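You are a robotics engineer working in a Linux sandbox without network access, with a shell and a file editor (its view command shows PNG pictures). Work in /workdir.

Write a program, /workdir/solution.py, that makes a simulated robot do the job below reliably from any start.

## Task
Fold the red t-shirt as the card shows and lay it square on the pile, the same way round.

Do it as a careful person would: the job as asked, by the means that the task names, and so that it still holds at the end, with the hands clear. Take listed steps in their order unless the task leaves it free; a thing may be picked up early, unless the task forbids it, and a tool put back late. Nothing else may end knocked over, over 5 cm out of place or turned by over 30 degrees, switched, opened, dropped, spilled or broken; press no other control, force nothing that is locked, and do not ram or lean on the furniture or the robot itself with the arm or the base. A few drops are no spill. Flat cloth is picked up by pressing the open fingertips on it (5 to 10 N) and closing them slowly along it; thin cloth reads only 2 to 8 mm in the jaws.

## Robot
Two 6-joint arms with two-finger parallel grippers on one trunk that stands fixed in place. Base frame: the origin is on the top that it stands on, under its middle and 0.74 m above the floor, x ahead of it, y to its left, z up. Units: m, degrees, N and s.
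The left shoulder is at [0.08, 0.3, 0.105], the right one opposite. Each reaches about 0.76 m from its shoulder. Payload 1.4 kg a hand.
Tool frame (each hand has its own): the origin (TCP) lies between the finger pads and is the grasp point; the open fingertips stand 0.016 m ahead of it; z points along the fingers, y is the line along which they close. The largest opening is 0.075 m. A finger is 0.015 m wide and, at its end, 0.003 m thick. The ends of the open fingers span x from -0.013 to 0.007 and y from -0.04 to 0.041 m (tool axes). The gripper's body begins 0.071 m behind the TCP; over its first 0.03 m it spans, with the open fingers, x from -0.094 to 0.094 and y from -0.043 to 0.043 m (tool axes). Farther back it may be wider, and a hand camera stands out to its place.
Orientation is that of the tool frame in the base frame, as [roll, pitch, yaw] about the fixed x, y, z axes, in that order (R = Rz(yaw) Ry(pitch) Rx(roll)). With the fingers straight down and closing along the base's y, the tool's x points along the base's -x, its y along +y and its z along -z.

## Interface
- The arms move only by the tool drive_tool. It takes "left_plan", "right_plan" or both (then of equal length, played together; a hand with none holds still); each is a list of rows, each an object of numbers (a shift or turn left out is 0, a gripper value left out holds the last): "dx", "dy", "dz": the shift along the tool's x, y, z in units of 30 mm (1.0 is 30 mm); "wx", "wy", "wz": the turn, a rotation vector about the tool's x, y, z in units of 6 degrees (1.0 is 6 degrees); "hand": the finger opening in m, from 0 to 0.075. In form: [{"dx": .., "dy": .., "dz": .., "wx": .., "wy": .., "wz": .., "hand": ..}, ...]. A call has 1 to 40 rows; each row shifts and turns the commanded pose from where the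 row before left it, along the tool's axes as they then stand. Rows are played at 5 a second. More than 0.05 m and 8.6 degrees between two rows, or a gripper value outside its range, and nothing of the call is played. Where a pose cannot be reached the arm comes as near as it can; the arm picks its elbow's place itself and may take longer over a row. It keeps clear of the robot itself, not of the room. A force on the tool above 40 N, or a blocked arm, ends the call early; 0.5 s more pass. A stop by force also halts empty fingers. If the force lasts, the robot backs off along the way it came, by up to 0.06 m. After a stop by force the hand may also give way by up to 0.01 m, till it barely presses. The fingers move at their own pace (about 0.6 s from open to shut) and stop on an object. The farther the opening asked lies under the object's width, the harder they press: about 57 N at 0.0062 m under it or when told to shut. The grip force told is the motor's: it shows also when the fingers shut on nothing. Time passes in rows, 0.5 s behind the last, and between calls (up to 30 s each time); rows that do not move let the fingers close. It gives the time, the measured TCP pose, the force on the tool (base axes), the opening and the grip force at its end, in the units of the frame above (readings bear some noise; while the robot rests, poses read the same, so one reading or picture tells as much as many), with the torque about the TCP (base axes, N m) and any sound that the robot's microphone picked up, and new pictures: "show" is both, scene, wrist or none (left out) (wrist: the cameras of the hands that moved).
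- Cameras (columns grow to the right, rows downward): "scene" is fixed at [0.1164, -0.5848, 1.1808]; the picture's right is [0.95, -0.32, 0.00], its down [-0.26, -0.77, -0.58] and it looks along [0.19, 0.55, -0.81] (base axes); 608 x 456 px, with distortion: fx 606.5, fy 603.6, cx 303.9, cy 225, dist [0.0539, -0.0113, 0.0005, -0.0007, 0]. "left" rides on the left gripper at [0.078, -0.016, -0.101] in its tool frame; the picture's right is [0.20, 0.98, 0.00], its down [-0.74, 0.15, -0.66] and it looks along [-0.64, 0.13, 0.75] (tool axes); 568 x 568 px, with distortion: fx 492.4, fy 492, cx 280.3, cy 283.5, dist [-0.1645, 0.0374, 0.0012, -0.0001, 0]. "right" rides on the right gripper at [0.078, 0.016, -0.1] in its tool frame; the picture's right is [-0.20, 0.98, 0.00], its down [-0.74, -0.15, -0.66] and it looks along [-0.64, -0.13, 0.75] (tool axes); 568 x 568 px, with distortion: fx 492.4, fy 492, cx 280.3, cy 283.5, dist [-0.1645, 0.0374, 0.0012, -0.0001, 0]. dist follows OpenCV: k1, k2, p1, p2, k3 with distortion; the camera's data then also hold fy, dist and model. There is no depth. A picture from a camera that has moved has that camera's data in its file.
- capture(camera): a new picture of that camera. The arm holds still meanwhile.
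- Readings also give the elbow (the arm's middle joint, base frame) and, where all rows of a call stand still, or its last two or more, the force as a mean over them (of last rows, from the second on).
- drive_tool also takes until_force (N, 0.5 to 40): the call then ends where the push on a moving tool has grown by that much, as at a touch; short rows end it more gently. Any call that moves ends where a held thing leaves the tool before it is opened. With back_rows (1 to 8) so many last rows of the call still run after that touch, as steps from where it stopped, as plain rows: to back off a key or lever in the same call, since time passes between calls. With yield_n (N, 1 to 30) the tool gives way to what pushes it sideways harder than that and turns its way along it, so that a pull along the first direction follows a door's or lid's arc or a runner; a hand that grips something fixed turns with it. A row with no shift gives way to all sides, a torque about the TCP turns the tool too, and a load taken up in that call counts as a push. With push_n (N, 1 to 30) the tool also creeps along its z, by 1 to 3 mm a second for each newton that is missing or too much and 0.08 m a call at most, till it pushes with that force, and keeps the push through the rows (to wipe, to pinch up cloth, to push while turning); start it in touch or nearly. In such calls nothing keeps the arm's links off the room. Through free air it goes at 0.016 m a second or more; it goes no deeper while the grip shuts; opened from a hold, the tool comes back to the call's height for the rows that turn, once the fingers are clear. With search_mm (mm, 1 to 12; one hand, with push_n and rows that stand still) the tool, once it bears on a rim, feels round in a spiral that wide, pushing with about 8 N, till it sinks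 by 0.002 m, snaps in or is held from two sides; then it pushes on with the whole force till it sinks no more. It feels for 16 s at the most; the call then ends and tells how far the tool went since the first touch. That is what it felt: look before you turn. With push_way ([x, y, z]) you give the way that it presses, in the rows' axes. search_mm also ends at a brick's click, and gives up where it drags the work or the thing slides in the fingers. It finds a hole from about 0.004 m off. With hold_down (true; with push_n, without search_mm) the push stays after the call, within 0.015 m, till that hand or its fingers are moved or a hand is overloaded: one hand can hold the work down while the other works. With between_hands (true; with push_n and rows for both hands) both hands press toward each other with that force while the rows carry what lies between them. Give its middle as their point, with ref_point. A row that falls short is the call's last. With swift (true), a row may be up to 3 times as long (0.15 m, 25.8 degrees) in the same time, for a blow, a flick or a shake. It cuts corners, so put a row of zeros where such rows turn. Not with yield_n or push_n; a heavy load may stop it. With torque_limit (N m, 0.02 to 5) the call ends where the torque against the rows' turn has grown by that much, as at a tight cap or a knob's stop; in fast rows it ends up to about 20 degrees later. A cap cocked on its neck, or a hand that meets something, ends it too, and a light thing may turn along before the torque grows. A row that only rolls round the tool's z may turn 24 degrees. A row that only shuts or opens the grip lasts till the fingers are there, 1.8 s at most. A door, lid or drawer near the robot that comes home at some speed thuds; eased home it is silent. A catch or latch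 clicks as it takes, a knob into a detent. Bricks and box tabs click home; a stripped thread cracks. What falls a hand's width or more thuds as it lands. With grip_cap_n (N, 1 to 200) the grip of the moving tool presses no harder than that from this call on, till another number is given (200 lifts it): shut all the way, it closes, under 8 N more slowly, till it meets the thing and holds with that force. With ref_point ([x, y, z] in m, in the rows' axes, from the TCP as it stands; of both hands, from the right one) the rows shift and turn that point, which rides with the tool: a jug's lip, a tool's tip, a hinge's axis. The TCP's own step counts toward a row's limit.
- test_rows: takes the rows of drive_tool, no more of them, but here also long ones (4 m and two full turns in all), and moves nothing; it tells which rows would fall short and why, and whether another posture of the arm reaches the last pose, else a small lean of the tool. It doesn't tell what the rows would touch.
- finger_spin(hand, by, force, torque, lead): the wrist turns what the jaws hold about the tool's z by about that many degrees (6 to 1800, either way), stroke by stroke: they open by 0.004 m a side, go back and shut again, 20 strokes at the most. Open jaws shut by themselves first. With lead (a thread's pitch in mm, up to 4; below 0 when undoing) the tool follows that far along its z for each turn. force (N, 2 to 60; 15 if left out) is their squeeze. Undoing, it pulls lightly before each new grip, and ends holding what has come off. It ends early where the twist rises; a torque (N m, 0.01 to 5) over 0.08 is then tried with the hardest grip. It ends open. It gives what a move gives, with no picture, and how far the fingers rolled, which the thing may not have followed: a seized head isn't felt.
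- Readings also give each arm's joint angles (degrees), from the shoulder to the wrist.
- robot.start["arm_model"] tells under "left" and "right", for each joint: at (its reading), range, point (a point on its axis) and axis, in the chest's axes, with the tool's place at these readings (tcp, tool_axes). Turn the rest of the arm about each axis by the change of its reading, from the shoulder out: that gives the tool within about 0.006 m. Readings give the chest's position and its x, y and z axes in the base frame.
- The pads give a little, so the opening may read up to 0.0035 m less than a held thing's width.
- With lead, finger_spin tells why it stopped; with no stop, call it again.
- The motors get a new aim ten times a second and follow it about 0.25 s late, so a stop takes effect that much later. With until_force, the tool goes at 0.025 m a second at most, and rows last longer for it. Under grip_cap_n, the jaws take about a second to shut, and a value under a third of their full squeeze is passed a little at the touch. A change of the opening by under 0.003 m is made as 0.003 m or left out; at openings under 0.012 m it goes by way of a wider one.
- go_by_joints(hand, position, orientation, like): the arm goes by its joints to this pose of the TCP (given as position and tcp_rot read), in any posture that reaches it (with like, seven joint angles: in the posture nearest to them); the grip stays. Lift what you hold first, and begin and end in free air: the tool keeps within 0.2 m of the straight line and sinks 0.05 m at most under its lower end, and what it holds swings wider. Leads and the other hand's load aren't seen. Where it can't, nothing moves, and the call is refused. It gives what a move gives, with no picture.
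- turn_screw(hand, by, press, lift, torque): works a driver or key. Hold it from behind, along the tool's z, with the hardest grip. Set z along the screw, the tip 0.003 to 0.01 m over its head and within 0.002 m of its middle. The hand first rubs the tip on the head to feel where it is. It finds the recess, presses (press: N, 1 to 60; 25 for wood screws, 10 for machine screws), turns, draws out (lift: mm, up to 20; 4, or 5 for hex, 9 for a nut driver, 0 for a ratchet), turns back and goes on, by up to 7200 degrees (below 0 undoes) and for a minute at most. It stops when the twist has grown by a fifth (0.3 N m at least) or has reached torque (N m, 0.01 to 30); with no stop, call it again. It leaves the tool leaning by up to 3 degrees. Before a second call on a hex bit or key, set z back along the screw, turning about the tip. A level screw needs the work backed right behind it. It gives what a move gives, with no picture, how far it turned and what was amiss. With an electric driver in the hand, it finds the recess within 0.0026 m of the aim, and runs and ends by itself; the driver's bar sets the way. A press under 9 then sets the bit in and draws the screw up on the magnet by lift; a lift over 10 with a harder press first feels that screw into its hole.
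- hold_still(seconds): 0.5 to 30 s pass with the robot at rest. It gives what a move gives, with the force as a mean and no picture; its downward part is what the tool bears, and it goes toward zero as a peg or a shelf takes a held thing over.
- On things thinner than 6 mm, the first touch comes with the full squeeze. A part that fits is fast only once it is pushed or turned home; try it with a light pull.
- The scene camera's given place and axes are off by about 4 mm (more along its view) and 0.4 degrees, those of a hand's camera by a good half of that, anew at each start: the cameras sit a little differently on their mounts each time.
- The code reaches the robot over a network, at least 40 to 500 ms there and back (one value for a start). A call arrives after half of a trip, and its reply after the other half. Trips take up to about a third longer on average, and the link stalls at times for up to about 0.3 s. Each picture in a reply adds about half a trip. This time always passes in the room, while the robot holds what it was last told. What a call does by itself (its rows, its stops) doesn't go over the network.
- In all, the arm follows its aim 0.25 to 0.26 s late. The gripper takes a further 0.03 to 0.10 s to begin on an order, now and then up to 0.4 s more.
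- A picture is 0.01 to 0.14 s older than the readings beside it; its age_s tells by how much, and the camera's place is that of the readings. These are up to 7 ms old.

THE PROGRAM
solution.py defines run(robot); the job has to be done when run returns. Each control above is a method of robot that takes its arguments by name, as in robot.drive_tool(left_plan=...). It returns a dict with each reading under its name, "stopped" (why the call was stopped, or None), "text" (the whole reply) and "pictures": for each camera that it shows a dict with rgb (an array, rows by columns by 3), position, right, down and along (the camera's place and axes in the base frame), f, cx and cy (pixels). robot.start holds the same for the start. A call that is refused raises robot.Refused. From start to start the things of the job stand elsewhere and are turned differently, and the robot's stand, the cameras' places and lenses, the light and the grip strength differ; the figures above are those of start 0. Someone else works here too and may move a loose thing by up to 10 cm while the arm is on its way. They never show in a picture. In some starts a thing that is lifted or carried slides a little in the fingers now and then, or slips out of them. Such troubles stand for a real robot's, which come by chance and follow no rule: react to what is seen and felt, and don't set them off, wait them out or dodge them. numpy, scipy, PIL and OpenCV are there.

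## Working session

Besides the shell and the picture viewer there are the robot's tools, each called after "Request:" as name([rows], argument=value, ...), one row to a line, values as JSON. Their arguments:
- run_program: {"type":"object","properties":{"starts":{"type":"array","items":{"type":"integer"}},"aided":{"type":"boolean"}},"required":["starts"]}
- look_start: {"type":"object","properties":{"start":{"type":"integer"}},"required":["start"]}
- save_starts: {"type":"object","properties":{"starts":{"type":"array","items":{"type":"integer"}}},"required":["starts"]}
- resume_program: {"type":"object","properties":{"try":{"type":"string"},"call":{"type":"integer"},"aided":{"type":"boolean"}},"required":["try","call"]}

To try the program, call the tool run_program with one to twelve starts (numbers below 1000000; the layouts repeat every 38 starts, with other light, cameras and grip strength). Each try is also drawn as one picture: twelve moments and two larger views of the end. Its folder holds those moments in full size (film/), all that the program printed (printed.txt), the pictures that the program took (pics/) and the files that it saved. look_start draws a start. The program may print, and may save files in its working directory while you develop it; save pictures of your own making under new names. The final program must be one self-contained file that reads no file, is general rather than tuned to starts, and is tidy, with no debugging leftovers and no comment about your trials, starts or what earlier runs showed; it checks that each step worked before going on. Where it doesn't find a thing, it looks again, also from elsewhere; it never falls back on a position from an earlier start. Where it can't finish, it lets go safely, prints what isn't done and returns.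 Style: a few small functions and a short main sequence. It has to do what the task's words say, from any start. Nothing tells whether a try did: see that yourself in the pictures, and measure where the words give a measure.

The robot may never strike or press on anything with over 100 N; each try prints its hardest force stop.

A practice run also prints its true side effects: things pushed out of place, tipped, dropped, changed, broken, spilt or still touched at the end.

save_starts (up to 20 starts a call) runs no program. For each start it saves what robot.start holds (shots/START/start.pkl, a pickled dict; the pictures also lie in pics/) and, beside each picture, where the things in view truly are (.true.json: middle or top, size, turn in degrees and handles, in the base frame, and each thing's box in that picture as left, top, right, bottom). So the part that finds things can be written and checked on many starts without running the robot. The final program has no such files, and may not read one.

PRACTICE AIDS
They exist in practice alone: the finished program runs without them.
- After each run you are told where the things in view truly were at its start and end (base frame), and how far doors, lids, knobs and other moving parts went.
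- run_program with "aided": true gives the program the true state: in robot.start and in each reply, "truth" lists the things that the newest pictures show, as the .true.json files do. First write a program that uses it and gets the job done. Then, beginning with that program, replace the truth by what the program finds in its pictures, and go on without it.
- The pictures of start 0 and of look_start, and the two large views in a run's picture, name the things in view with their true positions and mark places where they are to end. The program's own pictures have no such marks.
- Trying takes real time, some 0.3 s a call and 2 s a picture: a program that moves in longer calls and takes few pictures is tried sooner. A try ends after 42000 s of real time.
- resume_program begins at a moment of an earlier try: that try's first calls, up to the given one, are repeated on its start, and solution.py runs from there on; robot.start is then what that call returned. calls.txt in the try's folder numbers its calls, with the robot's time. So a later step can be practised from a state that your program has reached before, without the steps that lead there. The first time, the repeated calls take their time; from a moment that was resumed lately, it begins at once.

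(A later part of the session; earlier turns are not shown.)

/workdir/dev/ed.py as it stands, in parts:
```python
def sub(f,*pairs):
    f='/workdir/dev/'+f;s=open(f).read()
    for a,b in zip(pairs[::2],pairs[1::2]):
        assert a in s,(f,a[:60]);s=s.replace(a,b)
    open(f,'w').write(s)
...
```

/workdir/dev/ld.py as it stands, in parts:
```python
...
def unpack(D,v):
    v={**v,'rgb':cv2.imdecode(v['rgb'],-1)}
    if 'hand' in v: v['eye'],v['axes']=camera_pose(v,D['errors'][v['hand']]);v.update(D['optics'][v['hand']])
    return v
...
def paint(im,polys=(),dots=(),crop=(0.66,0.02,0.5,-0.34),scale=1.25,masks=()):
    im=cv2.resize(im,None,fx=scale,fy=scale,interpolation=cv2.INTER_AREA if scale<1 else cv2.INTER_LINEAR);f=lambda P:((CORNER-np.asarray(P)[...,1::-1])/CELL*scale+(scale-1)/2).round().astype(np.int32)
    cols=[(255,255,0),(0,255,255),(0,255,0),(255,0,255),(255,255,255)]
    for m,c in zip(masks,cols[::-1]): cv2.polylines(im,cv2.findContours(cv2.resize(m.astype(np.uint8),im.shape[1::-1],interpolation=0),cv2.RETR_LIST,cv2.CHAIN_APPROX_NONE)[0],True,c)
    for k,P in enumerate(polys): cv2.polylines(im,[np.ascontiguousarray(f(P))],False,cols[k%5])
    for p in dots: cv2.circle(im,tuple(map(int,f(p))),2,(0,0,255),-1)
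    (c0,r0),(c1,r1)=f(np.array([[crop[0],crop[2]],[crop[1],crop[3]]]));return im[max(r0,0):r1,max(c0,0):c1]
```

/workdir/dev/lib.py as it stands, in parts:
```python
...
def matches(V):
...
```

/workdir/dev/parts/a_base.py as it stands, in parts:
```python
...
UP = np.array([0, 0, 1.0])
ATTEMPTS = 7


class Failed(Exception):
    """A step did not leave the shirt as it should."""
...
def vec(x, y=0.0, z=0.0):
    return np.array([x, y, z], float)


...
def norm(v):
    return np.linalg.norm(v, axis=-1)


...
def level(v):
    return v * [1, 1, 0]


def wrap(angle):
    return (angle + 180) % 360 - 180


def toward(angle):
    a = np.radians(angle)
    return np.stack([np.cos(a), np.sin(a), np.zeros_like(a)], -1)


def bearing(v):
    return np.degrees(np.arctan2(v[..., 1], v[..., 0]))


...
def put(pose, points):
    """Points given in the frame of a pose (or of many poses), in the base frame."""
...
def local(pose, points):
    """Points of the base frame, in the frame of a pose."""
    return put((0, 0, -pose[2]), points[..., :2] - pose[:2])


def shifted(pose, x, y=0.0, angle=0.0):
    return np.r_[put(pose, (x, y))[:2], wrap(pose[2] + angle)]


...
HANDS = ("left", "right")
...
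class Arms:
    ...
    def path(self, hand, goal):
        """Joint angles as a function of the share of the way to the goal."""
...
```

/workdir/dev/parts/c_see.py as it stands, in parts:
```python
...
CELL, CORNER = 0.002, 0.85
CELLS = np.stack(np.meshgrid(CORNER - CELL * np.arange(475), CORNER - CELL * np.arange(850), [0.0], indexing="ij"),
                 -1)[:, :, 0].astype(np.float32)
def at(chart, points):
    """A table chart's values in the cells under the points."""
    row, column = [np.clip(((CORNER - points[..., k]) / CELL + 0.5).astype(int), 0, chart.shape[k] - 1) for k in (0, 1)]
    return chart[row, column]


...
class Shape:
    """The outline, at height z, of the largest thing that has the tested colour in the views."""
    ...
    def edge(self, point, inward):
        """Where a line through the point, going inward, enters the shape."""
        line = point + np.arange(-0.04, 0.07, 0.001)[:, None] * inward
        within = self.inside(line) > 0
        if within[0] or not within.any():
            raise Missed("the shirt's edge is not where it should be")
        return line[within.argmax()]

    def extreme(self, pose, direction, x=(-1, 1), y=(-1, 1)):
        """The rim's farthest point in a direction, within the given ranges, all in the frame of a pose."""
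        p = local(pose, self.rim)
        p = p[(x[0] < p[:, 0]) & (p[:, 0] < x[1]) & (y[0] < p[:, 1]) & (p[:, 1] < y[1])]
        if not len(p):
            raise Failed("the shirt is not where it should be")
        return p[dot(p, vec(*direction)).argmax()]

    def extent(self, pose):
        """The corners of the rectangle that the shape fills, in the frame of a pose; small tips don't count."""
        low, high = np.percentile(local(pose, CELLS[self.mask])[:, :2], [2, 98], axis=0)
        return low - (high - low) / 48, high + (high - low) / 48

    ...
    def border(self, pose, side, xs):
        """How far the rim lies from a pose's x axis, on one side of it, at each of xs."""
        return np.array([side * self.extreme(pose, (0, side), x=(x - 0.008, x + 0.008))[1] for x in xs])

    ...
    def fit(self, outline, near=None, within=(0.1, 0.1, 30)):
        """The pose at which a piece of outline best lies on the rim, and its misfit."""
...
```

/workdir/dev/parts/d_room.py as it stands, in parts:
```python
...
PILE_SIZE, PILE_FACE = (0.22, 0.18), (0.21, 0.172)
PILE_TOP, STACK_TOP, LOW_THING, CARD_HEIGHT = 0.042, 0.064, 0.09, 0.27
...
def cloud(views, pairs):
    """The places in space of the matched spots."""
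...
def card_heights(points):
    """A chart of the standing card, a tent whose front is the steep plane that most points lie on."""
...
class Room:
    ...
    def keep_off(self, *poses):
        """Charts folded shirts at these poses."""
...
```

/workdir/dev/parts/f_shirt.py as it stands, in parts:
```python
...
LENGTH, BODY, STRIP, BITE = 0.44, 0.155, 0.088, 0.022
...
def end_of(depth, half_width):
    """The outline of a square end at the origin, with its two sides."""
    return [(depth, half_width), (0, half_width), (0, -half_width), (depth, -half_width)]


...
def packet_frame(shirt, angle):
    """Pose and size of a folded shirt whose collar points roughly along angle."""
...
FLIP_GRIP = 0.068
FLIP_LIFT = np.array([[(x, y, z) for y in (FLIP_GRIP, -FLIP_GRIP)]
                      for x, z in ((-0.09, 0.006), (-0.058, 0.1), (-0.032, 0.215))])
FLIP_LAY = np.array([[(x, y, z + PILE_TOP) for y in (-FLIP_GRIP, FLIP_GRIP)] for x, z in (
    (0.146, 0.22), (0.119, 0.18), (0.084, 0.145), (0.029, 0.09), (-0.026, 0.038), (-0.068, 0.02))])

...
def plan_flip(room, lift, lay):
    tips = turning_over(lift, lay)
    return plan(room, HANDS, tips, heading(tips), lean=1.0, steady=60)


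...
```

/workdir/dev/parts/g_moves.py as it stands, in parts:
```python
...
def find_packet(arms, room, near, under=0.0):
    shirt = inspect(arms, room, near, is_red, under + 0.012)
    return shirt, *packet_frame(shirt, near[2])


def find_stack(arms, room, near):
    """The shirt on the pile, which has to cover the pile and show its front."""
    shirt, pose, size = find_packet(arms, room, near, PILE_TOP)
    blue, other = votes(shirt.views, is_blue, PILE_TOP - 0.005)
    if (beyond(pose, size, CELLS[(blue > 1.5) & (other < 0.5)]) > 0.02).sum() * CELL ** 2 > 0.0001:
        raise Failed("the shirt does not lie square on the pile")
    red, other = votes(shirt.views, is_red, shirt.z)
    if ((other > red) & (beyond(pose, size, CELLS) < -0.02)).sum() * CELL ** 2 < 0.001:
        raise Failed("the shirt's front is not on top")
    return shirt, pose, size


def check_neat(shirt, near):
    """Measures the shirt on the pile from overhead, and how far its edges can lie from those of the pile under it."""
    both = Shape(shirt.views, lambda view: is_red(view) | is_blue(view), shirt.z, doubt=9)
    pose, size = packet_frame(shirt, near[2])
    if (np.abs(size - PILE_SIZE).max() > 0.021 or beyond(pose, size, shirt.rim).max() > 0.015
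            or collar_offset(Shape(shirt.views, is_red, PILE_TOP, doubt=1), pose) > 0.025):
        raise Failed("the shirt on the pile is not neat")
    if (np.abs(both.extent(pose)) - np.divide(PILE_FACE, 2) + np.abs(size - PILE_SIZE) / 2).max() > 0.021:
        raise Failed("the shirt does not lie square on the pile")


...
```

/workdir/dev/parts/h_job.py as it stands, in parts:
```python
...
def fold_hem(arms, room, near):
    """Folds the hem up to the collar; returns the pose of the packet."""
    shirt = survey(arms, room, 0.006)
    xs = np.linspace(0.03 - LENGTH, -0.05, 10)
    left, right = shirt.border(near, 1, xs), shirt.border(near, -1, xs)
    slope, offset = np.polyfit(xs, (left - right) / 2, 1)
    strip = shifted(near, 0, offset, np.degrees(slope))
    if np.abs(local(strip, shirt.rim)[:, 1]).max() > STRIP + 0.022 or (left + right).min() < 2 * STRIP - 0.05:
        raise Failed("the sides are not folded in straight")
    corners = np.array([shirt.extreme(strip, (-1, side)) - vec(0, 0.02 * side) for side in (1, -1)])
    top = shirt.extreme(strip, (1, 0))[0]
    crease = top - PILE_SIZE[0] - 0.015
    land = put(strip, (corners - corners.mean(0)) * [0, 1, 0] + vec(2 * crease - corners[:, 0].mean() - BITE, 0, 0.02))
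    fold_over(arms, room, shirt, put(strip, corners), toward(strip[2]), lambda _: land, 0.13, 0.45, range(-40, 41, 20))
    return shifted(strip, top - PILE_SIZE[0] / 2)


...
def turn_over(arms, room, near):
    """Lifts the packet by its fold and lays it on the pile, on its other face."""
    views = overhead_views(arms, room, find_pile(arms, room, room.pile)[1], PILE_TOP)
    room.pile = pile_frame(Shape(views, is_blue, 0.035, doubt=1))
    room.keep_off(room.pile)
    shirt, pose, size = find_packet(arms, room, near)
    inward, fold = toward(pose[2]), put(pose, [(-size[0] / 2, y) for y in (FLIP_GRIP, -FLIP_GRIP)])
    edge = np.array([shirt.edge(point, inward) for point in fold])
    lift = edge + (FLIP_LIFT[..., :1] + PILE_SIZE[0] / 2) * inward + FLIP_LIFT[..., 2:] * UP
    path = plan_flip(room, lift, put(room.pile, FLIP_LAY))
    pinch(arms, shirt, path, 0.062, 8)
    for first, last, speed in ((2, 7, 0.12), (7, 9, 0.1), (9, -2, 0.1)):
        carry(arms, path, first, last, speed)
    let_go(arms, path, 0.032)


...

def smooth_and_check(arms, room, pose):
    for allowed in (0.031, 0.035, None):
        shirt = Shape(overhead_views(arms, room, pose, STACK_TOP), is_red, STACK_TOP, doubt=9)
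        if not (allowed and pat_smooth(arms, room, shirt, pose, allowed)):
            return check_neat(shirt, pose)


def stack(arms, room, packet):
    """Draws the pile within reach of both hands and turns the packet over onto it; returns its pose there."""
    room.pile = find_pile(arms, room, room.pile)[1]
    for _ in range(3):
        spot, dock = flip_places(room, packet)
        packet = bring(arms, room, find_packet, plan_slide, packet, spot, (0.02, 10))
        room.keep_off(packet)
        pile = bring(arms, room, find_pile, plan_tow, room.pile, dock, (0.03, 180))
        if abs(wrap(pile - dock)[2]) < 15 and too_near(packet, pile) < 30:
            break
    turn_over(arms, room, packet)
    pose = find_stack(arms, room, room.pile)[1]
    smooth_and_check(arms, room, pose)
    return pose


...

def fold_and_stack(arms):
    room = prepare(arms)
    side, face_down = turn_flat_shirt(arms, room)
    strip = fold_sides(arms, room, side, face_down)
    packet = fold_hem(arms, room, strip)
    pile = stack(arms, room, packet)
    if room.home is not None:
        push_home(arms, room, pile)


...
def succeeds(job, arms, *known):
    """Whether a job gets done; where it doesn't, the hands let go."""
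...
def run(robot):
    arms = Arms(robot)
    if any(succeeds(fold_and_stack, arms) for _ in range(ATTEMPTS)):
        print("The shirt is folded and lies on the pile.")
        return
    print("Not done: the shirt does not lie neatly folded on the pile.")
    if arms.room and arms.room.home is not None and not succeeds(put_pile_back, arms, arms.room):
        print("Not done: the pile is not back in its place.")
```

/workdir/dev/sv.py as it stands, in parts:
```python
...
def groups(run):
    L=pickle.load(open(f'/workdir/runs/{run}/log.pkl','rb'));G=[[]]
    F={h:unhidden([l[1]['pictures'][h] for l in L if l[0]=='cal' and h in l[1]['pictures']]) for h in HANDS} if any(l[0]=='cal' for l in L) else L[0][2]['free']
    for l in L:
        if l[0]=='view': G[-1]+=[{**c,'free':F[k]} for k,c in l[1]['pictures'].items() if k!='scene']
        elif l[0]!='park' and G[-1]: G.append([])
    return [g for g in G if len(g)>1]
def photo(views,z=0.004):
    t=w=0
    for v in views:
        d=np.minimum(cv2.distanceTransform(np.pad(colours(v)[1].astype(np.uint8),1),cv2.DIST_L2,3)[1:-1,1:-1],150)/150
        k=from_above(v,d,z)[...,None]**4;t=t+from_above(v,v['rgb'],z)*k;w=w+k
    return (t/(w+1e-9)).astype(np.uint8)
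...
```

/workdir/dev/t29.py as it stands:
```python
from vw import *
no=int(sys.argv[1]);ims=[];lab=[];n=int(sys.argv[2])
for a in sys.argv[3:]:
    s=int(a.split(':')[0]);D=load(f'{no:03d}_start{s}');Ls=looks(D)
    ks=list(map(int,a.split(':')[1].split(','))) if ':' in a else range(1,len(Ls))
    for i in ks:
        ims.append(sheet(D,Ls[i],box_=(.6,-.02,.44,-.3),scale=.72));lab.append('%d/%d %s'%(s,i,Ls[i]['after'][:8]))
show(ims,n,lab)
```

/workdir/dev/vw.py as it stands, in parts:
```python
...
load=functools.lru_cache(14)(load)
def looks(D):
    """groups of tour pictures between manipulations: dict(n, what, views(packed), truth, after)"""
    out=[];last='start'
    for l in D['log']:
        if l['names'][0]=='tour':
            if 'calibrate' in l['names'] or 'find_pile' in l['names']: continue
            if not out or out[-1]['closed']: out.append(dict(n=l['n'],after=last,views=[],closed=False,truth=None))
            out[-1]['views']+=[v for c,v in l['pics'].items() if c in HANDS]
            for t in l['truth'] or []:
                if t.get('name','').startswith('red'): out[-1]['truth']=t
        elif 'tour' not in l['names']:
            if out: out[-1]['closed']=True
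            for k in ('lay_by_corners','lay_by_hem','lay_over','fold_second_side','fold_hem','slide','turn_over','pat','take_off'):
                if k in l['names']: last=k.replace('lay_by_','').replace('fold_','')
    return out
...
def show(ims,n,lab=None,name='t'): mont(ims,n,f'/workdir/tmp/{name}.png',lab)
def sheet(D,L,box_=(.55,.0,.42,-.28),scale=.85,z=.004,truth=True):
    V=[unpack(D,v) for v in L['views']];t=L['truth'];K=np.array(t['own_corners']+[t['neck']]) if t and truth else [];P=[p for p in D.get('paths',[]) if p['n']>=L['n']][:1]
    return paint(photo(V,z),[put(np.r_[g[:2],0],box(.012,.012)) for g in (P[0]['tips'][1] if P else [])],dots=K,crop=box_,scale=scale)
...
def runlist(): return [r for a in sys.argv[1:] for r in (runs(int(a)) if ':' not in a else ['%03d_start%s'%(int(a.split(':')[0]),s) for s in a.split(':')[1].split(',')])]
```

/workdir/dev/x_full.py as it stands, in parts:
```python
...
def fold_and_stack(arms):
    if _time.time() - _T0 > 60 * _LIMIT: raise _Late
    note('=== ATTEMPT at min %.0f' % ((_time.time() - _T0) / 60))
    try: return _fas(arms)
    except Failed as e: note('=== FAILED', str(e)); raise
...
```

```bash
cd /workdir/dev; python t29.py 48 5 281; grep -E "hem_corners|flat_frame|FAILED|tighten" ../runs/048_start281/notes.txt | grep -v "^#" | cut -c1-110 | sed 's/<[a-z_]*//' | tr -s ' ' | tr '\n' ';' | cut -c1-2500
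```

```text
 hem_corners None; tighten 0.454; hem_corners [[0.311, -0.175, 0.0], [0.509, 0.063, 0.0]]; tighten 0.262; flat_frame None; hem_corners None; tighten 0.338; hem_corners [[0.307, -0.204, 0.0], [0.523, 0.018, 0.0]]; tighten 0.287; flat_frame None; hem_corners None; tighten 0.467; hem_corners None; tighten 0.437; hem_corners [[0.319, -0.192, 0.0], [0.534, 0.031, 0.0]]; hem_corners [[0.317, -0.189, 0.0], [0.534, 0.032, 0.0]]; tighten 0.285; flat_frame None; hem_corners [[0.314, -0.214, 0.0], [0.519, 0.018, 0.0]]; tighten 0.336; flat_frame None; tighten 0.301; hem_corners None; tighten 0.395; hem_corners [[0.309, -0.194, 0.0], [0.531, 0.022, 0.0]]; hem_corners None; tighten 0.488; hem_corners None; tighten 0.497;=== FAILED the shirt would not lie flat;
```

View /workdir/tmp/t.png

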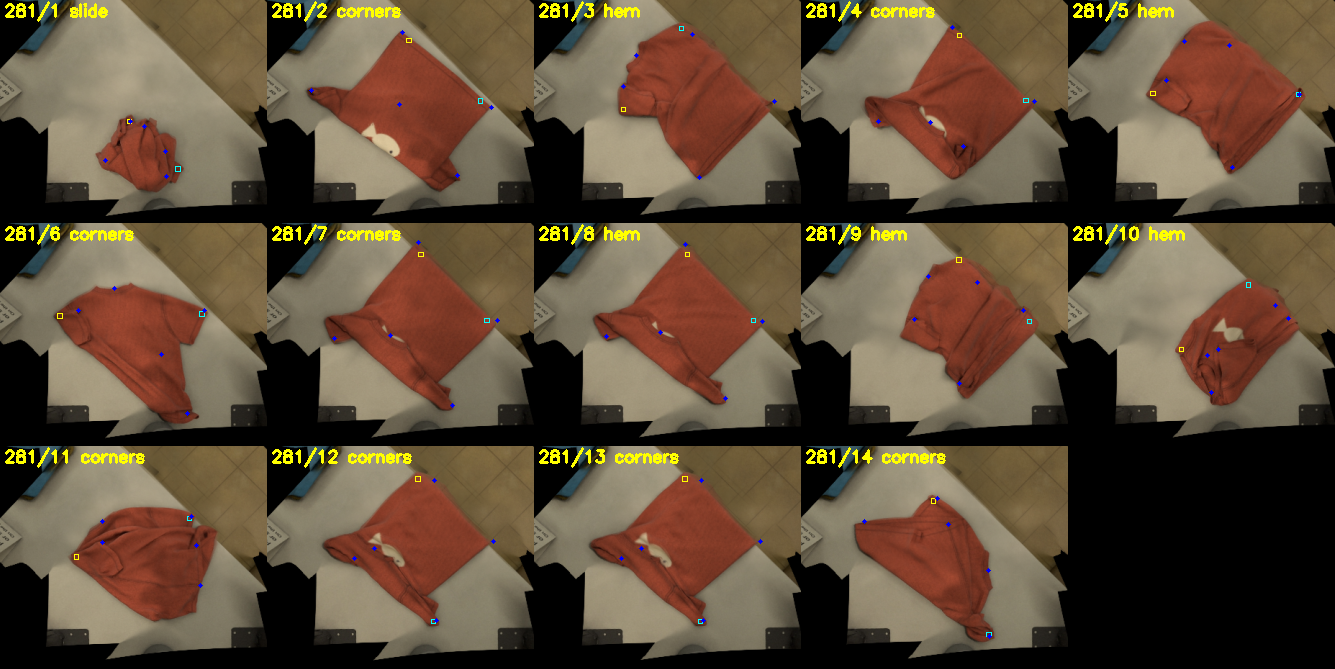

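```bash
cd /workdir/dev; cat parts/d_room.py | sed -n 1,119p; cat > t90.py <<'E'
from vw import *
D=load('048_start281');L=looks(D);ims=[];lab=[]
for k in (2,3,5,7,9,12):
    x=L[k-0] if 0 else L[k-1+int(len(L)>14)]
    V=[unpack(D,v) for v in x['views']];sh=Shape(V,is_red,.004,.1);T=[p for p in D['paths'] if p['n']<x['n']][-1]['tips'];t=x['truth'];K=np.array(t['own_corners']+[t['neck']])
    hem,miss=sh.fit(end_of(.17,BODY));print(k,x['after'],np.round(hem,3),round(miss,2),round(sh.extreme(hem,(1,0),y=(-.08,.08))[0],3),np.round(K[:,2],3),'far',round(norm(level(T[4]-T[-3]).mean(0)),3))
    cs=max(cv2.findContours(D['room']['free'].astype(np.uint8),cv2.RETR_EXTERNAL,cv2.CHAIN_APPROX_NONE)[0],key=len);edge=CELLS[cs[:,0,1],cs[:,0,0]]
    ims+=[paint(photo(V,.004),[T[4:-2,0],T[4:-2,1],edge,put(hem,end_of(.17,BODY))],K,crop=(.7,-.02,.48,-.35),scale=1.3)];lab+=[str(k)]
show(ims,3,lab)
E
python t90.py; grep -E "strip_place" ../runs/048_start281/notes.txt
```

```text
# -------------------------------------------------------------------------------------------------------- room

PILE_SIZE, PILE_FACE = (0.22, 0.18), (0.21, 0.172)
PILE_TOP, STACK_TOP, LOW_THING, CARD_HEIGHT = 0.042, 0.064, 0.09, 0.27
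PILE_OUTLINE = [(-0.104, 0.081), (-0.104, -0.081), (0.09, -0.087), (0.104, -0.05), (0.095, -0.025), (0.092, 0),
                (0.095, 0.025), (0.104, 0.05), (0.09, 0.087), (-0.104, 0.081)]
FEET = (norm(CELLS) < 0.05) | ((CELLS[..., 0] < 0.1) & (np.abs(np.abs(CELLS[..., 1]) - 0.3) < 0.1))


def cloud(views, pairs):
    """The places in space of the matched spots."""
    points = []
    for i, j, a, b in pairs:
        a, b, base = unit(a @ views[i]["axes"].T), unit(b @ views[j]["axes"].T), views[j]["eye"] - views[i]["eye"]
        normal = np.cross(a, b)
        sine = norm(normal) + 1e-9
        far_a, far_b = [dot(np.cross(base, ray), normal) / sine ** 2 for ray in (b, a)]
        good = (np.abs(normal @ base) < 0.004 * far_a * sine) & (sine > 0.08) & (far_a > 0.1) & (far_b > 0.1)
        points.append(views[i]["eye"] + a[good] * far_a[good, None])
    points = np.concatenate(points)
    return points[cKDTree(points).query_ball_point(points, 0.025, return_length=True) > 7]


def table_test(views, shirt):
    """A test for the colour that the table has round the shirt, in each hand's camera."""
    ring, colour = (-0.07 < shirt.depth) & (shirt.depth < -0.03), {}
    for hand in HANDS:
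        charts = [from_above(view, np.dstack([*tints(view, 2), view["unhidden"] & ~is_red(view)]), 0)[ring]
                  for view in views if view["hand"] == hand]
        colour[hand] = np.median(np.concatenate([chart[chart[:, 3] > 0.99, :3] for chart in charts]), 0)

    def is_table(view):
        red, blue, green = [tint - usual for tint, usual in zip(tints(view, 2), colour[view["hand"]])]
        return (np.abs(red) < 0.15) & (np.abs(blue) < 0.25) & (green > -1.0)

    return is_table


def card_heights(points):
    """A chart of the standing card, a tent whose front is the steep plane that most points lie on."""
    points = points[points[:, 2] < CARD_HEIGHT]
    if len(points) < 50:
        return np.zeros(CELLS.shape[:2])
    a, b, c = points[np.random.default_rng(0).integers(len(points), size=(3, 300))]
    normals = unit(np.cross(b - a, c - a))
    on = (np.abs(normals @ points.T - dot(normals, a)[:, None]) < 0.008) & (np.abs(np.abs(normals[:, 2:]) - 0.35) < 0.2)
    front = points[on[on.sum(1).argmax()]]
    if len(front) < 50:
        return np.zeros(CELLS.shape[:2])
    normal = np.linalg.svd(front - front.mean(0), full_matrices=False)[2][-1]
    normal *= np.sign(normal[2])
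    run = normal[2] / norm(normal[:2])
    foot = np.r_[(front.mean(0) + unit(level(normal)) * run * front[:, 2].mean())[:2], bearing(-normal)]
    left, right = np.percentile(local(foot, front)[:, 1], [0.5, 99.5]) + [-0.035, 0.035]
    x, y, _ = np.moveaxis(local(foot, CELLS), -1, 0)
    heights = np.clip(CARD_HEIGHT - (np.abs(x - CARD_HEIGHT * run) - 0.01) / run, 0, CARD_HEIGHT)
    return heights * ((left < y) & (y < right))


class Room:
    """Charts of the distance to anything but free table (clear), to the card, and to all that stands there.

    pile is the pile's pose as last known; home is where it belongs, once it has been slid away from there.
    doubted is where a shirt lay when it last seemed to have been moved.
    """

    def __init__(self, views, pairs, earlier):
        shirt, blue = Shape(views, is_red, 0.01, doubt=0.2), Shape(views, is_blue, 0.02, doubt=1)
        yes, no = votes(views, table_test(views, shirt), 0)
        points = cloud(views, pairs)
        card = card_heights(points[(points[:, 2] > 0.01) & (at(shirt.depth, points) < -0.03)])
        covered = (np.maximum(shirt.depth, blue.depth) > -0.03) & (earlier is None or earlier.free)
        free = ((yes > no + 0.5) | covered) & (card == 0) & ~FEET
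        self.free = largest(stout(free, 0.02), shirt.mask + 1e-6)
        hull = cv2.convexHull(cv2.findNonZero(self.free.astype(np.uint8)))
        table = cv2.fillPoly(np.zeros(FEET.shape, np.uint8), [hull], 1) > 0
        things = table & ~self.free & (no > 1) & (depth_in(FEET) < -0.03) & (depth_in(card > 0) < -0.02)
        self.fixed = np.maximum(card, LOW_THING * stout(things & (blue.depth < -0.06), 0.015))
        self.from_card = -depth_in(card > 0) if card.any() else np.ones(FEET.shape)
        self.pile, self.home, self.doubted = np.r_[blue.centre[:2], 0], earlier and earlier.home, vec(0)
        self.keep_off(self.pile)

    def own_place(self):
        return self.pile if self.home is None else self.home

    def keep_off(self, *poses):
        """Charts folded shirts at these poses."""
        under = np.zeros(self.free.shape, bool)
        for pose in poses:
            under |= beyond(pose, PILE_SIZE, CELLS) < 0.015
        height = np.maximum(self.fixed, PILE_TOP * under)[::5, ::5, None]
        self.space = ndimage.distance_transform_edt(height <= 5 * CELL * np.arange(45), 5 * CELL)
        self.clear, self.from_things = depth_in(self.free & ~under), -depth_in(FEET | under | (self.fixed > 0))

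    def crowding(self, points, margin):
        """Cost of points that have less than margin of free table round them, summed over the last axis."""
        return ((np.clip(margin - at(self.clear, points), 0, 0.12) / 0.025) ** 2).sum(-1)

    def distance(self, points):
        """How far points in space are from what stands on the table."""
        cells = np.rint((points * [-1, -1, 1] + [CORNER, CORNER, 0]) / (5 * CELL)).astype(int)
        return self.space[tuple(np.moveaxis(np.clip(cells, 0, np.array(self.space.shape) - 1), -1, 0))]

    def brushing(self, tips):
        """Cost of fingertips coming near a thing, or of the cloth that hangs from them passing near the card."""
        cost = excess(0.085 - at(self.from_card, tips), 0.03) + excess(0.06 - self.distance(tips), 0.015)
        return np.minimum(cost, 60)

    def open_spot(self):
        """The roomiest place on the table that lies well within reach."""
        spots = grid(np.arange(0.2, 0.42, 0.01), np.arange(-0.2, 0.2, 0.01), [0])
        return spots[at(self.clear, spots).argmax()]

    def clearance(self, centres):
        """How far the balls of a hand, without its fingers, and of its arm stay from the table and what is on it."""
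        centres = centres[..., 4:24, :]
        return (np.minimum(self.distance(centres), centres[..., 2]) - RADII[4:24]).min(-1)


2 corners [ 4.11000e-01 -5.60000e-02  1.40169e+02] 0.12 0.29 [0.002 0.004 0.009 0.007 0.002] far 0.37
3 hem [ 0.186 -0.106 45.244] 0.33 0.386 [-0.016  0.014  0.018 -0.078  0.002] far 0.343
5 hem [ 0.207 -0.107 46.753] 0.35 0.365 [ 0.017  0.005  0.021 -0.119  0.002] far 0.343
7 corners [ 4.26000e-01 -8.10000e-02  1.36161e+02] 0.06 0.299 [-0.029 -0.004  0.014  0.009  0.006] far 0.37
9 hem [ 4.1700e-01 -9.7000e-02  1.3832e+02] 0.24 0.264 [-0.005  0.026  0.014 -0.117  0.007] far 0.343
12 corners [ 4.2000e-01 -8.6000e-02  1.3431e+02] 0.31 0.298 [-0.027 -0.021  0.009  0.008  0.023] far 0.37
    strip_place<prepare 131.21 [0.43, 0.225, 52.5]
    strip_place<prepare 213.679 [0.535, -0.195, -22.5]
```

View /workdir/tmp/t.png

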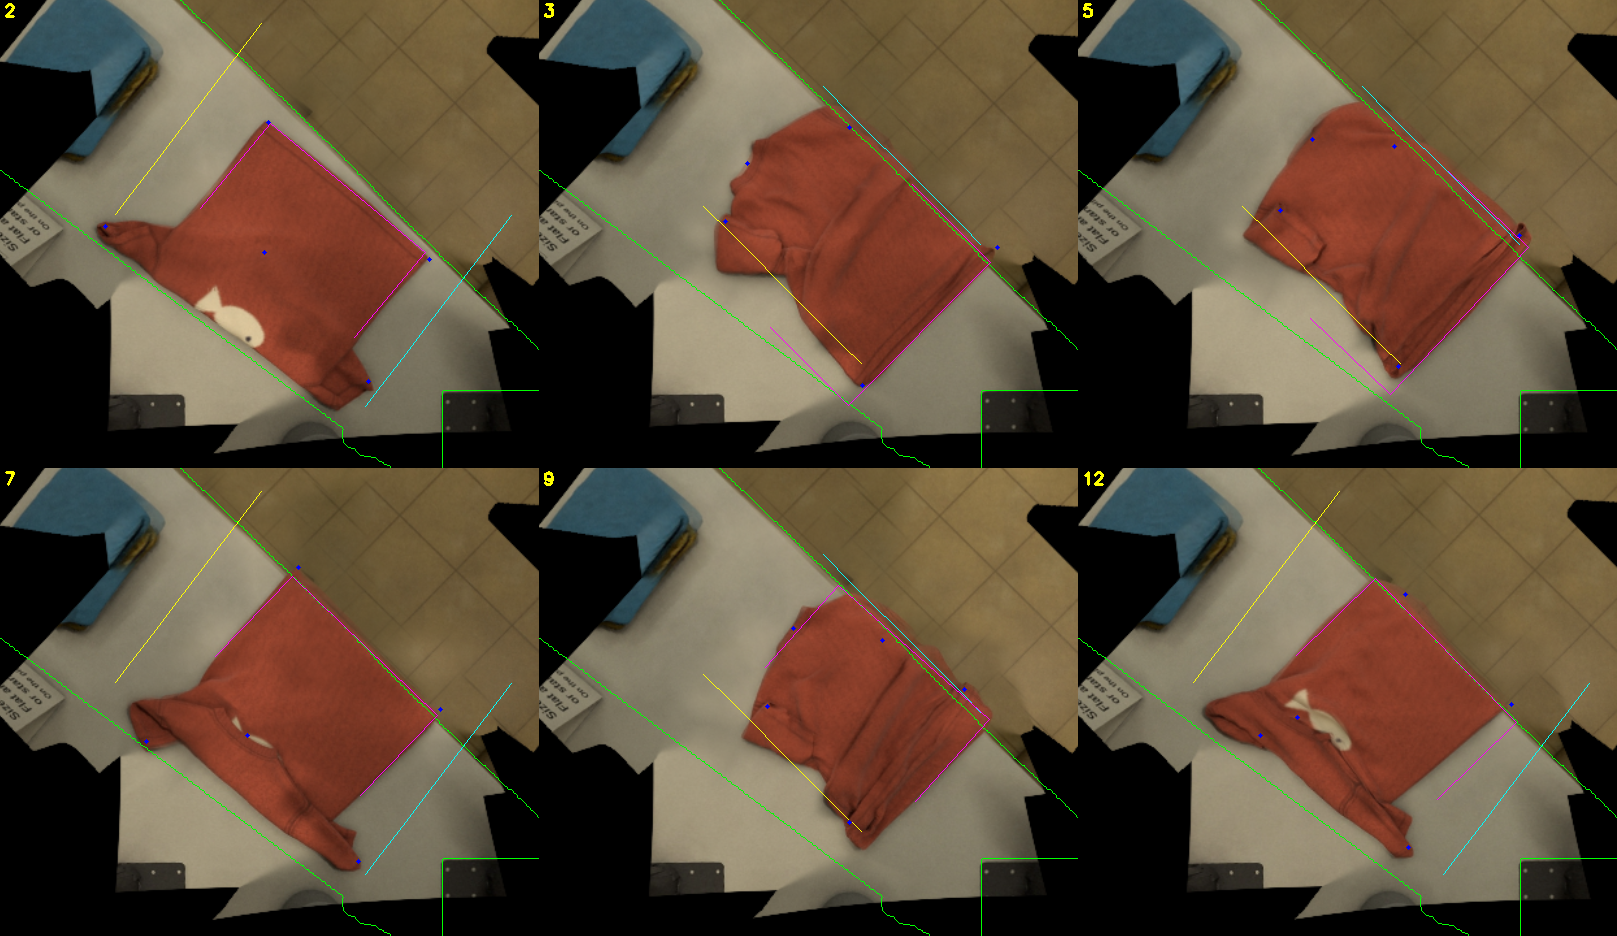

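```bash
cd /workdir/dev; cat ld.py | head -30; cat > t91.py <<'E'
# cache the clouds of all calibrations
from vw import *
import pickle,os
for r in runlist():
    f=f'/workdir/tmp/cloud_{r}.pkl'
    if os.path.exists(f): continue
    D=load(r);groups=[];last=False
    for l in D['log']:
        c='calibrate' in l['names']
        if c and not last: groups.append([])
        if c and l['names'][0]=='tour': groups[-1]+=[v for k,v in l['pics'].items() if k in HANDS]
        last=c
    out=[]
    for g in groups:
        V=[unpack(D,v) for v in g];P=cloud(V,matches(V));sh=Shape(V,is_red,.01,.2);out+=[P[(P[:,2]>.01)&(at(sh.depth,P)<-.03)]]
    card=next(t for l in D['log'] for t in l['truth'] or [] if 'card' in t['name'])
    pickle.dump((out,card),open(f,'wb'))
E
(python t91.py 48 & python t91.py 47 ; wait); cat > t92.py <<'E'
from vw import *
import pickle
ims=[];lab=[]
for f in sorted(glob.glob('/workdir/tmp/cloud_*.pkl')):
    Ps,card=pickle.load(open(f,'rb'))
    for P in Ps:
        h=card_heights(P);g=np.r_[card['centre'][:2],card['yaw']];p=local(g,CELLS[h>0])
        print(f[19:-4],len(P),np.round(np.r_[p.min(0)[:2],p.max(0)[:2]]*1e3).astype(int) if len(p) else None,end='; ')
        im=np.dstack([h/.27*200]*3).astype(np.uint8)
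        for q in P: cv2.circle(im,(int((CORNER-q[1])/CELL),int((CORNER-q[0])/CELL)),1,(255,int(min(q[2]/.27,1)*255),0),-1)
        ims+=[cv2.resize(im[:,:600],None,fx=.5,fy=.5,interpolation=cv2.INTER_AREA)];lab+=[f[-7:-4]]
print(card)
show(ims[:30],6,lab[:30])
E
python t92.py
```

```text
import sys,pickle,time,glob; sys.path.insert(0,'/workdir/dev')
exec(''.join(open(f).read() for f in sorted(glob.glob('/workdir/dev/parts/*.py'))))
from util import mont
import troom
def load(run):
    D=pickle.load(open(f'/workdir/runs/{run}/log.pkl','rb'))
    if 'optics' not in D: D['optics']={h:optics([{'rgb':cv2.imdecode(l['pics'][h]['rgb'],-1)} for l in D['log'][:42] if h in l['pics']][:17]) for h in HANDS}
    return D
def unpack(D,v):
    v={**v,'rgb':cv2.imdecode(v['rgb'],-1)}
    if 'hand' in v: v['eye'],v['axes']=camera_pose(v,D['errors'][v['hand']]);v.update(D['optics'][v['hand']])
    return v
def tours(D,name,k=1): return [unpack(D,v) for l in D['log'] if l['names'][0]=='tour' and name in l['names'][k:] for c,v in l['pics'].items() if c in HANDS]
def oldview(v): return {**v,'eye':np.array(v['position']),'axes':np.array([v['right'],v['down'],v['along']]).T,'unhidden':v['free']}
def photo(views,z=0.004,power=4):
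    t=w=0
    for v in views:
        d=np.minimum(cv2.distanceTransform(np.pad(v['unhidden'].astype(np.uint8),1),cv2.DIST_L2,3)[1:-1,1:-1],150)/150
        k=from_above(v,d,z)[...,None]**power;t=t+from_above(v,v['rgb'],z)*k;w=w+k
    return (t/(w+1e-9)).astype(np.uint8)
def paint(im,polys=(),dots=(),crop=(0.66,0.02,0.5,-0.34),scale=1.25,masks=()):
    im=cv2.resize(im,None,fx=scale,fy=scale,interpolation=cv2.INTER_AREA if scale<1 else cv2.INTER_LINEAR);f=lambda P:((CORNER-np.asarray(P)[...,1::-1])/CELL*scale+(scale-1)/2).round().astype(np.int32)
    cols=[(255,255,0),(0,255,255),(0,255,0),(255,0,255),(255,255,255)]
    for m,c in zip(masks,cols[::-1]): cv2.polylines(im,cv2.findContours(cv2.resize(m.astype(np.uint8),im.shape[1::-1],interpolation=0),cv2.RETR_LIST,cv2.CHAIN_APPROX_NONE)[0],True,c)
    for k,P in enumerate(polys): cv2.polylines(im,[np.ascontiguousarray(f(P))],False,cols[k%5])
    for p in dots: cv2.circle(im,tuple(map(int,f(p))),2,(0,0,255),-1)
    (c0,r0),(c1,r1)=f(np.array([[crop[0],crop[2]],[crop[1],crop[3]]]));return im[max(r0,0):r1,max(c0,0):c1]
047_start266 2607 [-199 -106  221  224]; 047_start267 962 [-246 -106  173  224]; 047_start267 968 [-243 -108  180  228]; 047_start267 1081 [-247 -108  172  223]; 047_start268 3742 [-214 -105  233  232]; 047_start269 2728 [-221 -105  228  234]; 047_start270 3770 [-241 -105  221  229]; 047_start271 1299 [-181 -104  223  222]; 047_start271 1501 [-187  -99  225  228]; 047_start272 4442 [-251 -114  188  238]; 047_start273 1217 [-243 -105  171  222]; 047_start274 1295 [-234  -98  159  230]; 047_start275 6023 [-239 -108  221  229]; 047_start276 2164 [-242 -108  208  231]; 047_start276 1858 [-238 -106  152  234]; 047_start277 918 [-245 -111  210  280]; 048_start278 3473 [-238 -103  214  222]; 048_start279 1863 [-230 -123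  193  206]; 048_start280 1246 [-240 -109  174  232]; 048_start281 511 [-746 -142  163  240]; 048_start282 3286 [-236 -103  214  226]; 048_start283 1781 [-244  -98  185  234]; 048_start284 1712 [-222 -110  234  225]; 048_start284 1731 [-222 -106  246  226]; 048_start285 1908 [-240 -102  213  233]; 048_start286 2132 [-221 -103  203  231]; 048_start287 2579 [-234 -111  195  226]; 048_start288 4091 [-232 -104  223  226]; 048_start289 1463 [-236 -108  214  221]; {'name': 'folding card', 'centre': [0.298, 0.615, 0.133], 'size': [0.42, 0.193, 0.265], 'yaw': 56.0, 'tilt': 0, 'foot_top_z': [0.0, 0.265]}
```

View /workdir/tmp/t.png

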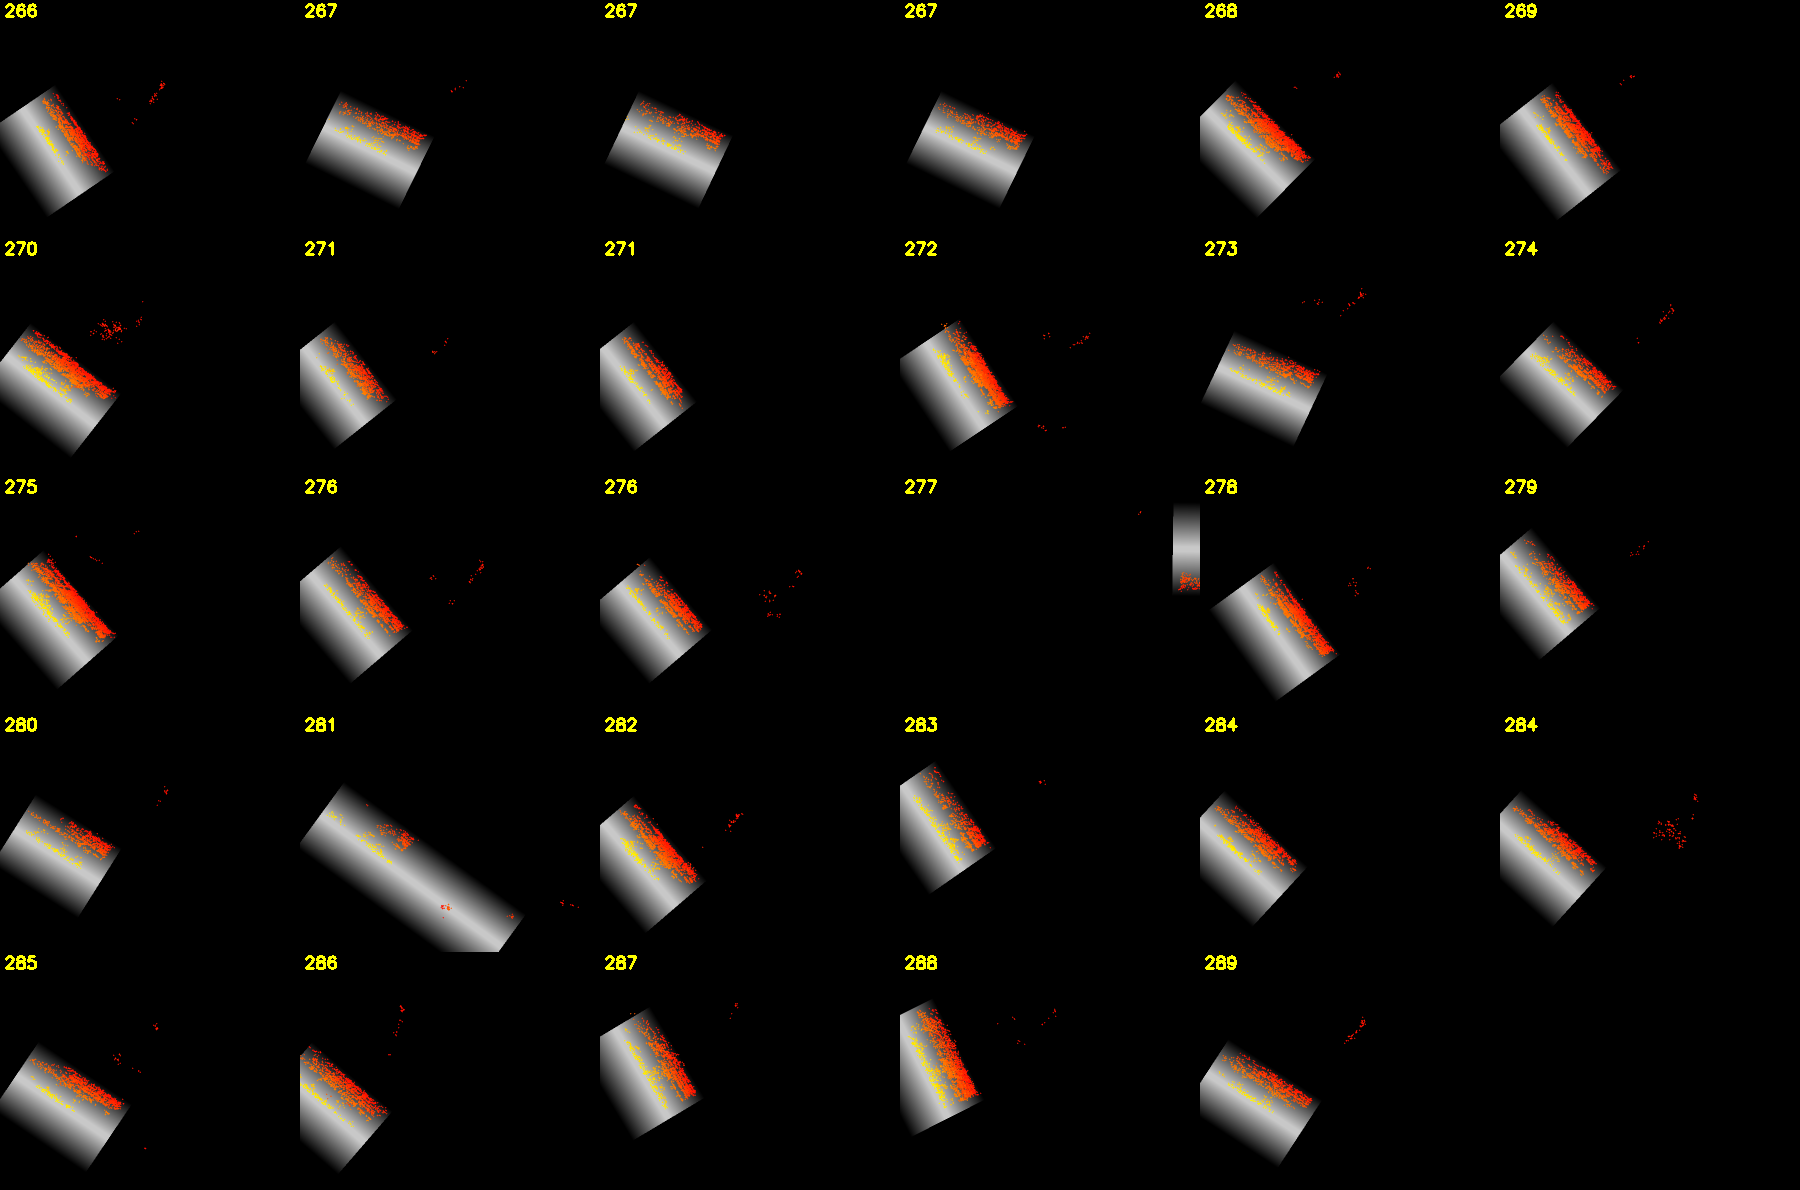

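```bash
cd /workdir/dev; cp -r parts old1/parts_048; cat > t93.py <<'E'
# which top measure of the strip is steadiest
from vw import *
def sides(sh,pose,xs):
    l,r=sh.border(pose,1,xs),sh.border(pose,-1,xs);s,o=np.polyfit(xs,(l-r)/2,1);return shifted(pose,0,o,np.degrees(s))
R=[]
for r in runlist():
    D=load(r);L=looks(D);G=D['log']
    for k,x in enumerate(L):
        if x['after']!='hem' or L[k-1]['after']!='second_side': continue
        try:
            s=L[k-1];t=s['truth'];K=np.array(t['own_corners']+[t['neck']]);near_=np.r_[K[4,:2],bearing(K[4]-K[:2].mean(0))]
            sh=Shape([unpack(D,v) for v in s['views']],is_red,.006,.1);xs=np.linspace(0.05-LENGTH,-.05,10);st=sides(sh,near_,xs)
            top=sh.extreme(st,(1,0))[0];ext=sh.extent(st);mid=local(st,sh.edge(put(st,vec(top)),toward(st[2]+180)))[0];T=[p for p in D['paths'] if p['n']>=s['n']][0]['tips'];c=(local(st,T[1])+local(st,T[-3]))[:,0].mean()/2
            i=next(i for i,l in enumerate(G) if l['n']>s['n'] and l['names'][:2]==['pinch','turn_over']);l=G[i+1];nk=next(t for t in l['truth'] if 'red' in t['name'])['neck']
            hang=norm(nk-(l['tips']['left'][0]+l['tips']['right'][0])/2);f=next(y for y in L if y['n']>l['n']);t2=f['truth'];fz=packet_frame(Shape([unpack(D,v) for v in f['views'][:3]],is_red,.054,.1),bearing(np.array(t2['neck'])-t2['centre']))[1]
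            R+=[[top-c,mid-c,ext[1][0]-c,local(st,sh.centre)[0]+.21-c,-c,hang,fz[0]]]
        except (Failed,StopIteration) as e: pass
R=np.array(R)*1e3;np.set_printoptions(precision=2,suppress=True);print(R.mean(0),R.std(0));print(np.corrcoef(R.T)[-2:]);print([(R[:,-2]-R[:,k]).std().round(1) for k in range(5)],[(R[:,-1]-R[:,k]).std().round(1) for k in range(5)])
E
python t93.py 48 47
```

```text
[242.33 230.7  232.99 234.35 236.76 192.42 224.62] [ 2.51  4.03  2.45  5.22  4.89 10.5  12.58]
[[0.27 0.3  0.43 0.43 0.51 1.   0.6 ]
 [0.24 0.33 0.3  0.08 0.36 0.6  1.  ]]
[np.float64(10.1), np.float64(10.1), np.float64(9.7), np.float64(9.5), np.float64(9.1)] [np.float64(12.2), np.float64(11.9), np.float64(12.1), np.float64(13.2), np.float64(11.8)]
```

```bash
cd /workdir/dev; cat > /tmp/e1.py <<'E'
from ed import *
sub('parts/d_room.py',
"""    front = points[on[on.sum(1).argmax()]]
""","""    front = points[on[on.sum(1).argmax()] & (norm(points - np.median(points, 0)) < 0.33)]
""",
"""    doubted is where a shirt lay when it last seemed to have been moved.
""","""    doubted is where a shirt lay when it last seemed to have been moved. drift is how far from its aim the shirt has
    tended to land on the pile.
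""",
"""        self.keep_off(self.pile)

    def own_place""","""        self.drift = earlier.drift if earlier else vec(0)
        self.keep_off(self.pile)

    def own_place""")
sub('parts/f_shirt.py',"(0.029, 0.09), (-0.026, 0.038), (-0.068, 0.02))])","(0.029, 0.09), (-0.022, 0.04), (-0.058, 0.02))])")
sub('parts/a_base.py',"ATTEMPTS = 7\n","""# For each attempt, by how much the shirt's size and edges may differ from the pile's. The last is the task's limit.
TOLERANCES = np.linspace(0.02, 0.025, 7)
""")
sub('parts/g_moves.py',"def check_neat(shirt, near):","def check_neat(shirt, near, tolerance):",
"(np.abs(size - PILE_SIZE).max() > 0.021 or beyond","(np.abs(size - PILE_SIZE - 0.003).max() > tolerance - 0.003 or beyond",
"/ 2).max() > 0.021:","/ 2).max() > tolerance:")
sub('parts/h_job.py',
"crease = top - PILE_SIZE[0] - 0.015","crease = top - PILE_SIZE[0] - 0.013",
"""    inward, fold = toward(pose[2]), put(pose, [(-size[0] / 2, y) for y in (FLIP_GRIP, -FLIP_GRIP)])
    edge = np.array([shirt.edge(point, inward) for point in fold])
    lift = edge + (FLIP_LIFT[..., :1] + PILE_SIZE[0] / 2) * inward + FLIP_LIFT[..., 2:] * UP
    path = plan_flip(room, lift, put(room.pile, FLIP_LAY))
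""","""    fold = [shirt.edge(put(pose, vec(-size[0] / 2, y)), toward(pose[2])) for y in (FLIP_GRIP, -FLIP_GRIP)]
    pose = shifted(pose, local(pose, np.mean(fold, 0))[0] + PILE_SIZE[0] / 2)
    path = plan_flip(room, put(pose, FLIP_LIFT), put(shifted(room.pile, *-room.drift), FLIP_LAY))
""",
"def smooth_and_check(arms, room, pose):","def smooth_and_check(arms, room, pose, tolerance):",
"return check_neat(shirt, pose)","return check_neat(shirt, pose, tolerance)",
"def stack(arms, room, packet):","def stack(arms, room, packet, tolerance):",
"""    pose = find_stack(arms, room, room.pile)[1]
    smooth_and_check(arms, room, pose)
""","""    shirt, pose, size = find_packet(arms, room, room.pile, PILE_TOP)
    room.drift = room.drift + 0.5 * vec(0, local(room.pile, pose)[1], wrap(pose[2] - room.pile[2]))
    check_covers(shirt, pose, size)
    smooth_and_check(arms, room, pose, tolerance)
""",
"def fold_and_stack(arms):","def fold_and_stack(arms, tolerance):",
"stack(arms, room, packet)\n","stack(arms, room, packet, tolerance)\n",
"succeeds(fold_and_stack, arms) for _ in range(ATTEMPTS)","succeeds(fold_and_stack, arms, tolerance) for tolerance in TOLERANCES")
sub('parts/g_moves.py','''def find_stack(arms, room, near):
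    """The shirt on the pile, which has to cover the pile and show its front."""
    shirt, pose, size = find_packet(arms, room, near, PILE_TOP)
''','''def check_covers(shirt, pose, size):
    """The shirt on the pile has to cover the pile and show its front."""
''','''        raise Failed("the shirt's front is not on top")
    return shirt, pose, size
''','''        raise Failed("the shirt's front is not on top")


def find_stack(arms, room, near):
    found = find_packet(arms, room, near, PILE_TOP)
    check_covers(*found)
    return found
''')
sub('x_full.py',"def fold_and_stack(arms):","def fold_and_stack(arms, tol):","_fas(arms)","_fas(arms, tol)")
E
PYTHONPATH=. python /tmp/e1.py; sed -n 68,86p parts/a_base.py; python t92.py | tr ';' '\n' | grep -E "281|277|267"; cat dry.py | head -70; cat all4.sh
```

```text
def put(pose, points):
    """Points given in the frame of a pose (or of many poses), in the base frame."""
    p = np.asarray(points, float)
    g = np.reshape(pose, np.shape(pose)[:-1] + (1,) * (p.ndim - 1) + (3,))
    c, s = np.cos(np.radians(g[..., 2])), np.sin(np.radians(g[..., 2]))
    x, y = g[..., 0] + c * p[..., 0] - s * p[..., 1], g[..., 1] + s * p[..., 0] + c * p[..., 1]
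    return np.stack([x, y, 0 * x + (p[..., 2] if p.shape[-1] == 3 else 0)], -1)


def local(pose, points):
    """Points of the base frame, in the frame of a pose."""
    return put((0, 0, -pose[2]), points[..., :2] - pose[:2])


def shifted(pose, x, y=0.0, angle=0.0):
    return np.r_[put(pose, (x, y))[:2], wrap(pose[2] + angle)]


 047_start267 962 [-246 -106  173  224]
 047_start267 968 [-243 -108  180  228]
 047_start267 1081 [-247 -108  172  223]
 047_start277 918 [-245 -111  210  280]
 048_start281 511 [-253 -107  116  238]
from job import *
import job,sv
class D:
    def go(s,*a,**k):
        for st in a:
            o=[(h[0],st[h][0].round(3),st[h][1][:,2].round(2),st[h][1][:,1].round(1)) for h in HANDS if isinstance(st.get(h),tuple)]
            if o and k.get('tag') not in('close',) and (k.get('tag')!='down' or 'press' in st): print(k.get('tag'),*[x for y in o for x in y])
    def solve(s,h,p,R): return reach(h,p,R)
    last={'left_opening':1,'right_opening':1}
def setup(n):
    b=troom.LY[n]['folded blue t-shirt'];return troom.true_room(n),np.r_[b['centre'][:2],b['yaw']+90]
export OMP_NUM_THREADS=1 OPENBLAS_NUM_THREADS=1
(K=2 python3 fk4.py ${1:-0 1 2 3 5 7 8 13 14 15 16 17 18 22 23 24 27 29 30 32 36 37} > /tmp/a.txt 2>&1 &  python3 fk4.py ${2:-4 9 20 33 28 6 31 10 25 12 19 21 11f 26f 34f} > /tmp/b.txt 2>&1; wait); cat /tmp/a.txt /tmp/b.txt | sed 's/The shirt is folded and lies on the pile.//; s/t [0-9]* calls [0-9]* cpu [0-9]* |//; s/aside //; s/Not done.*//' | tr '\n' ' ' | sed 's/==/\n/g' | tr -s ' \t' ' ' | cut -c1-220
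```

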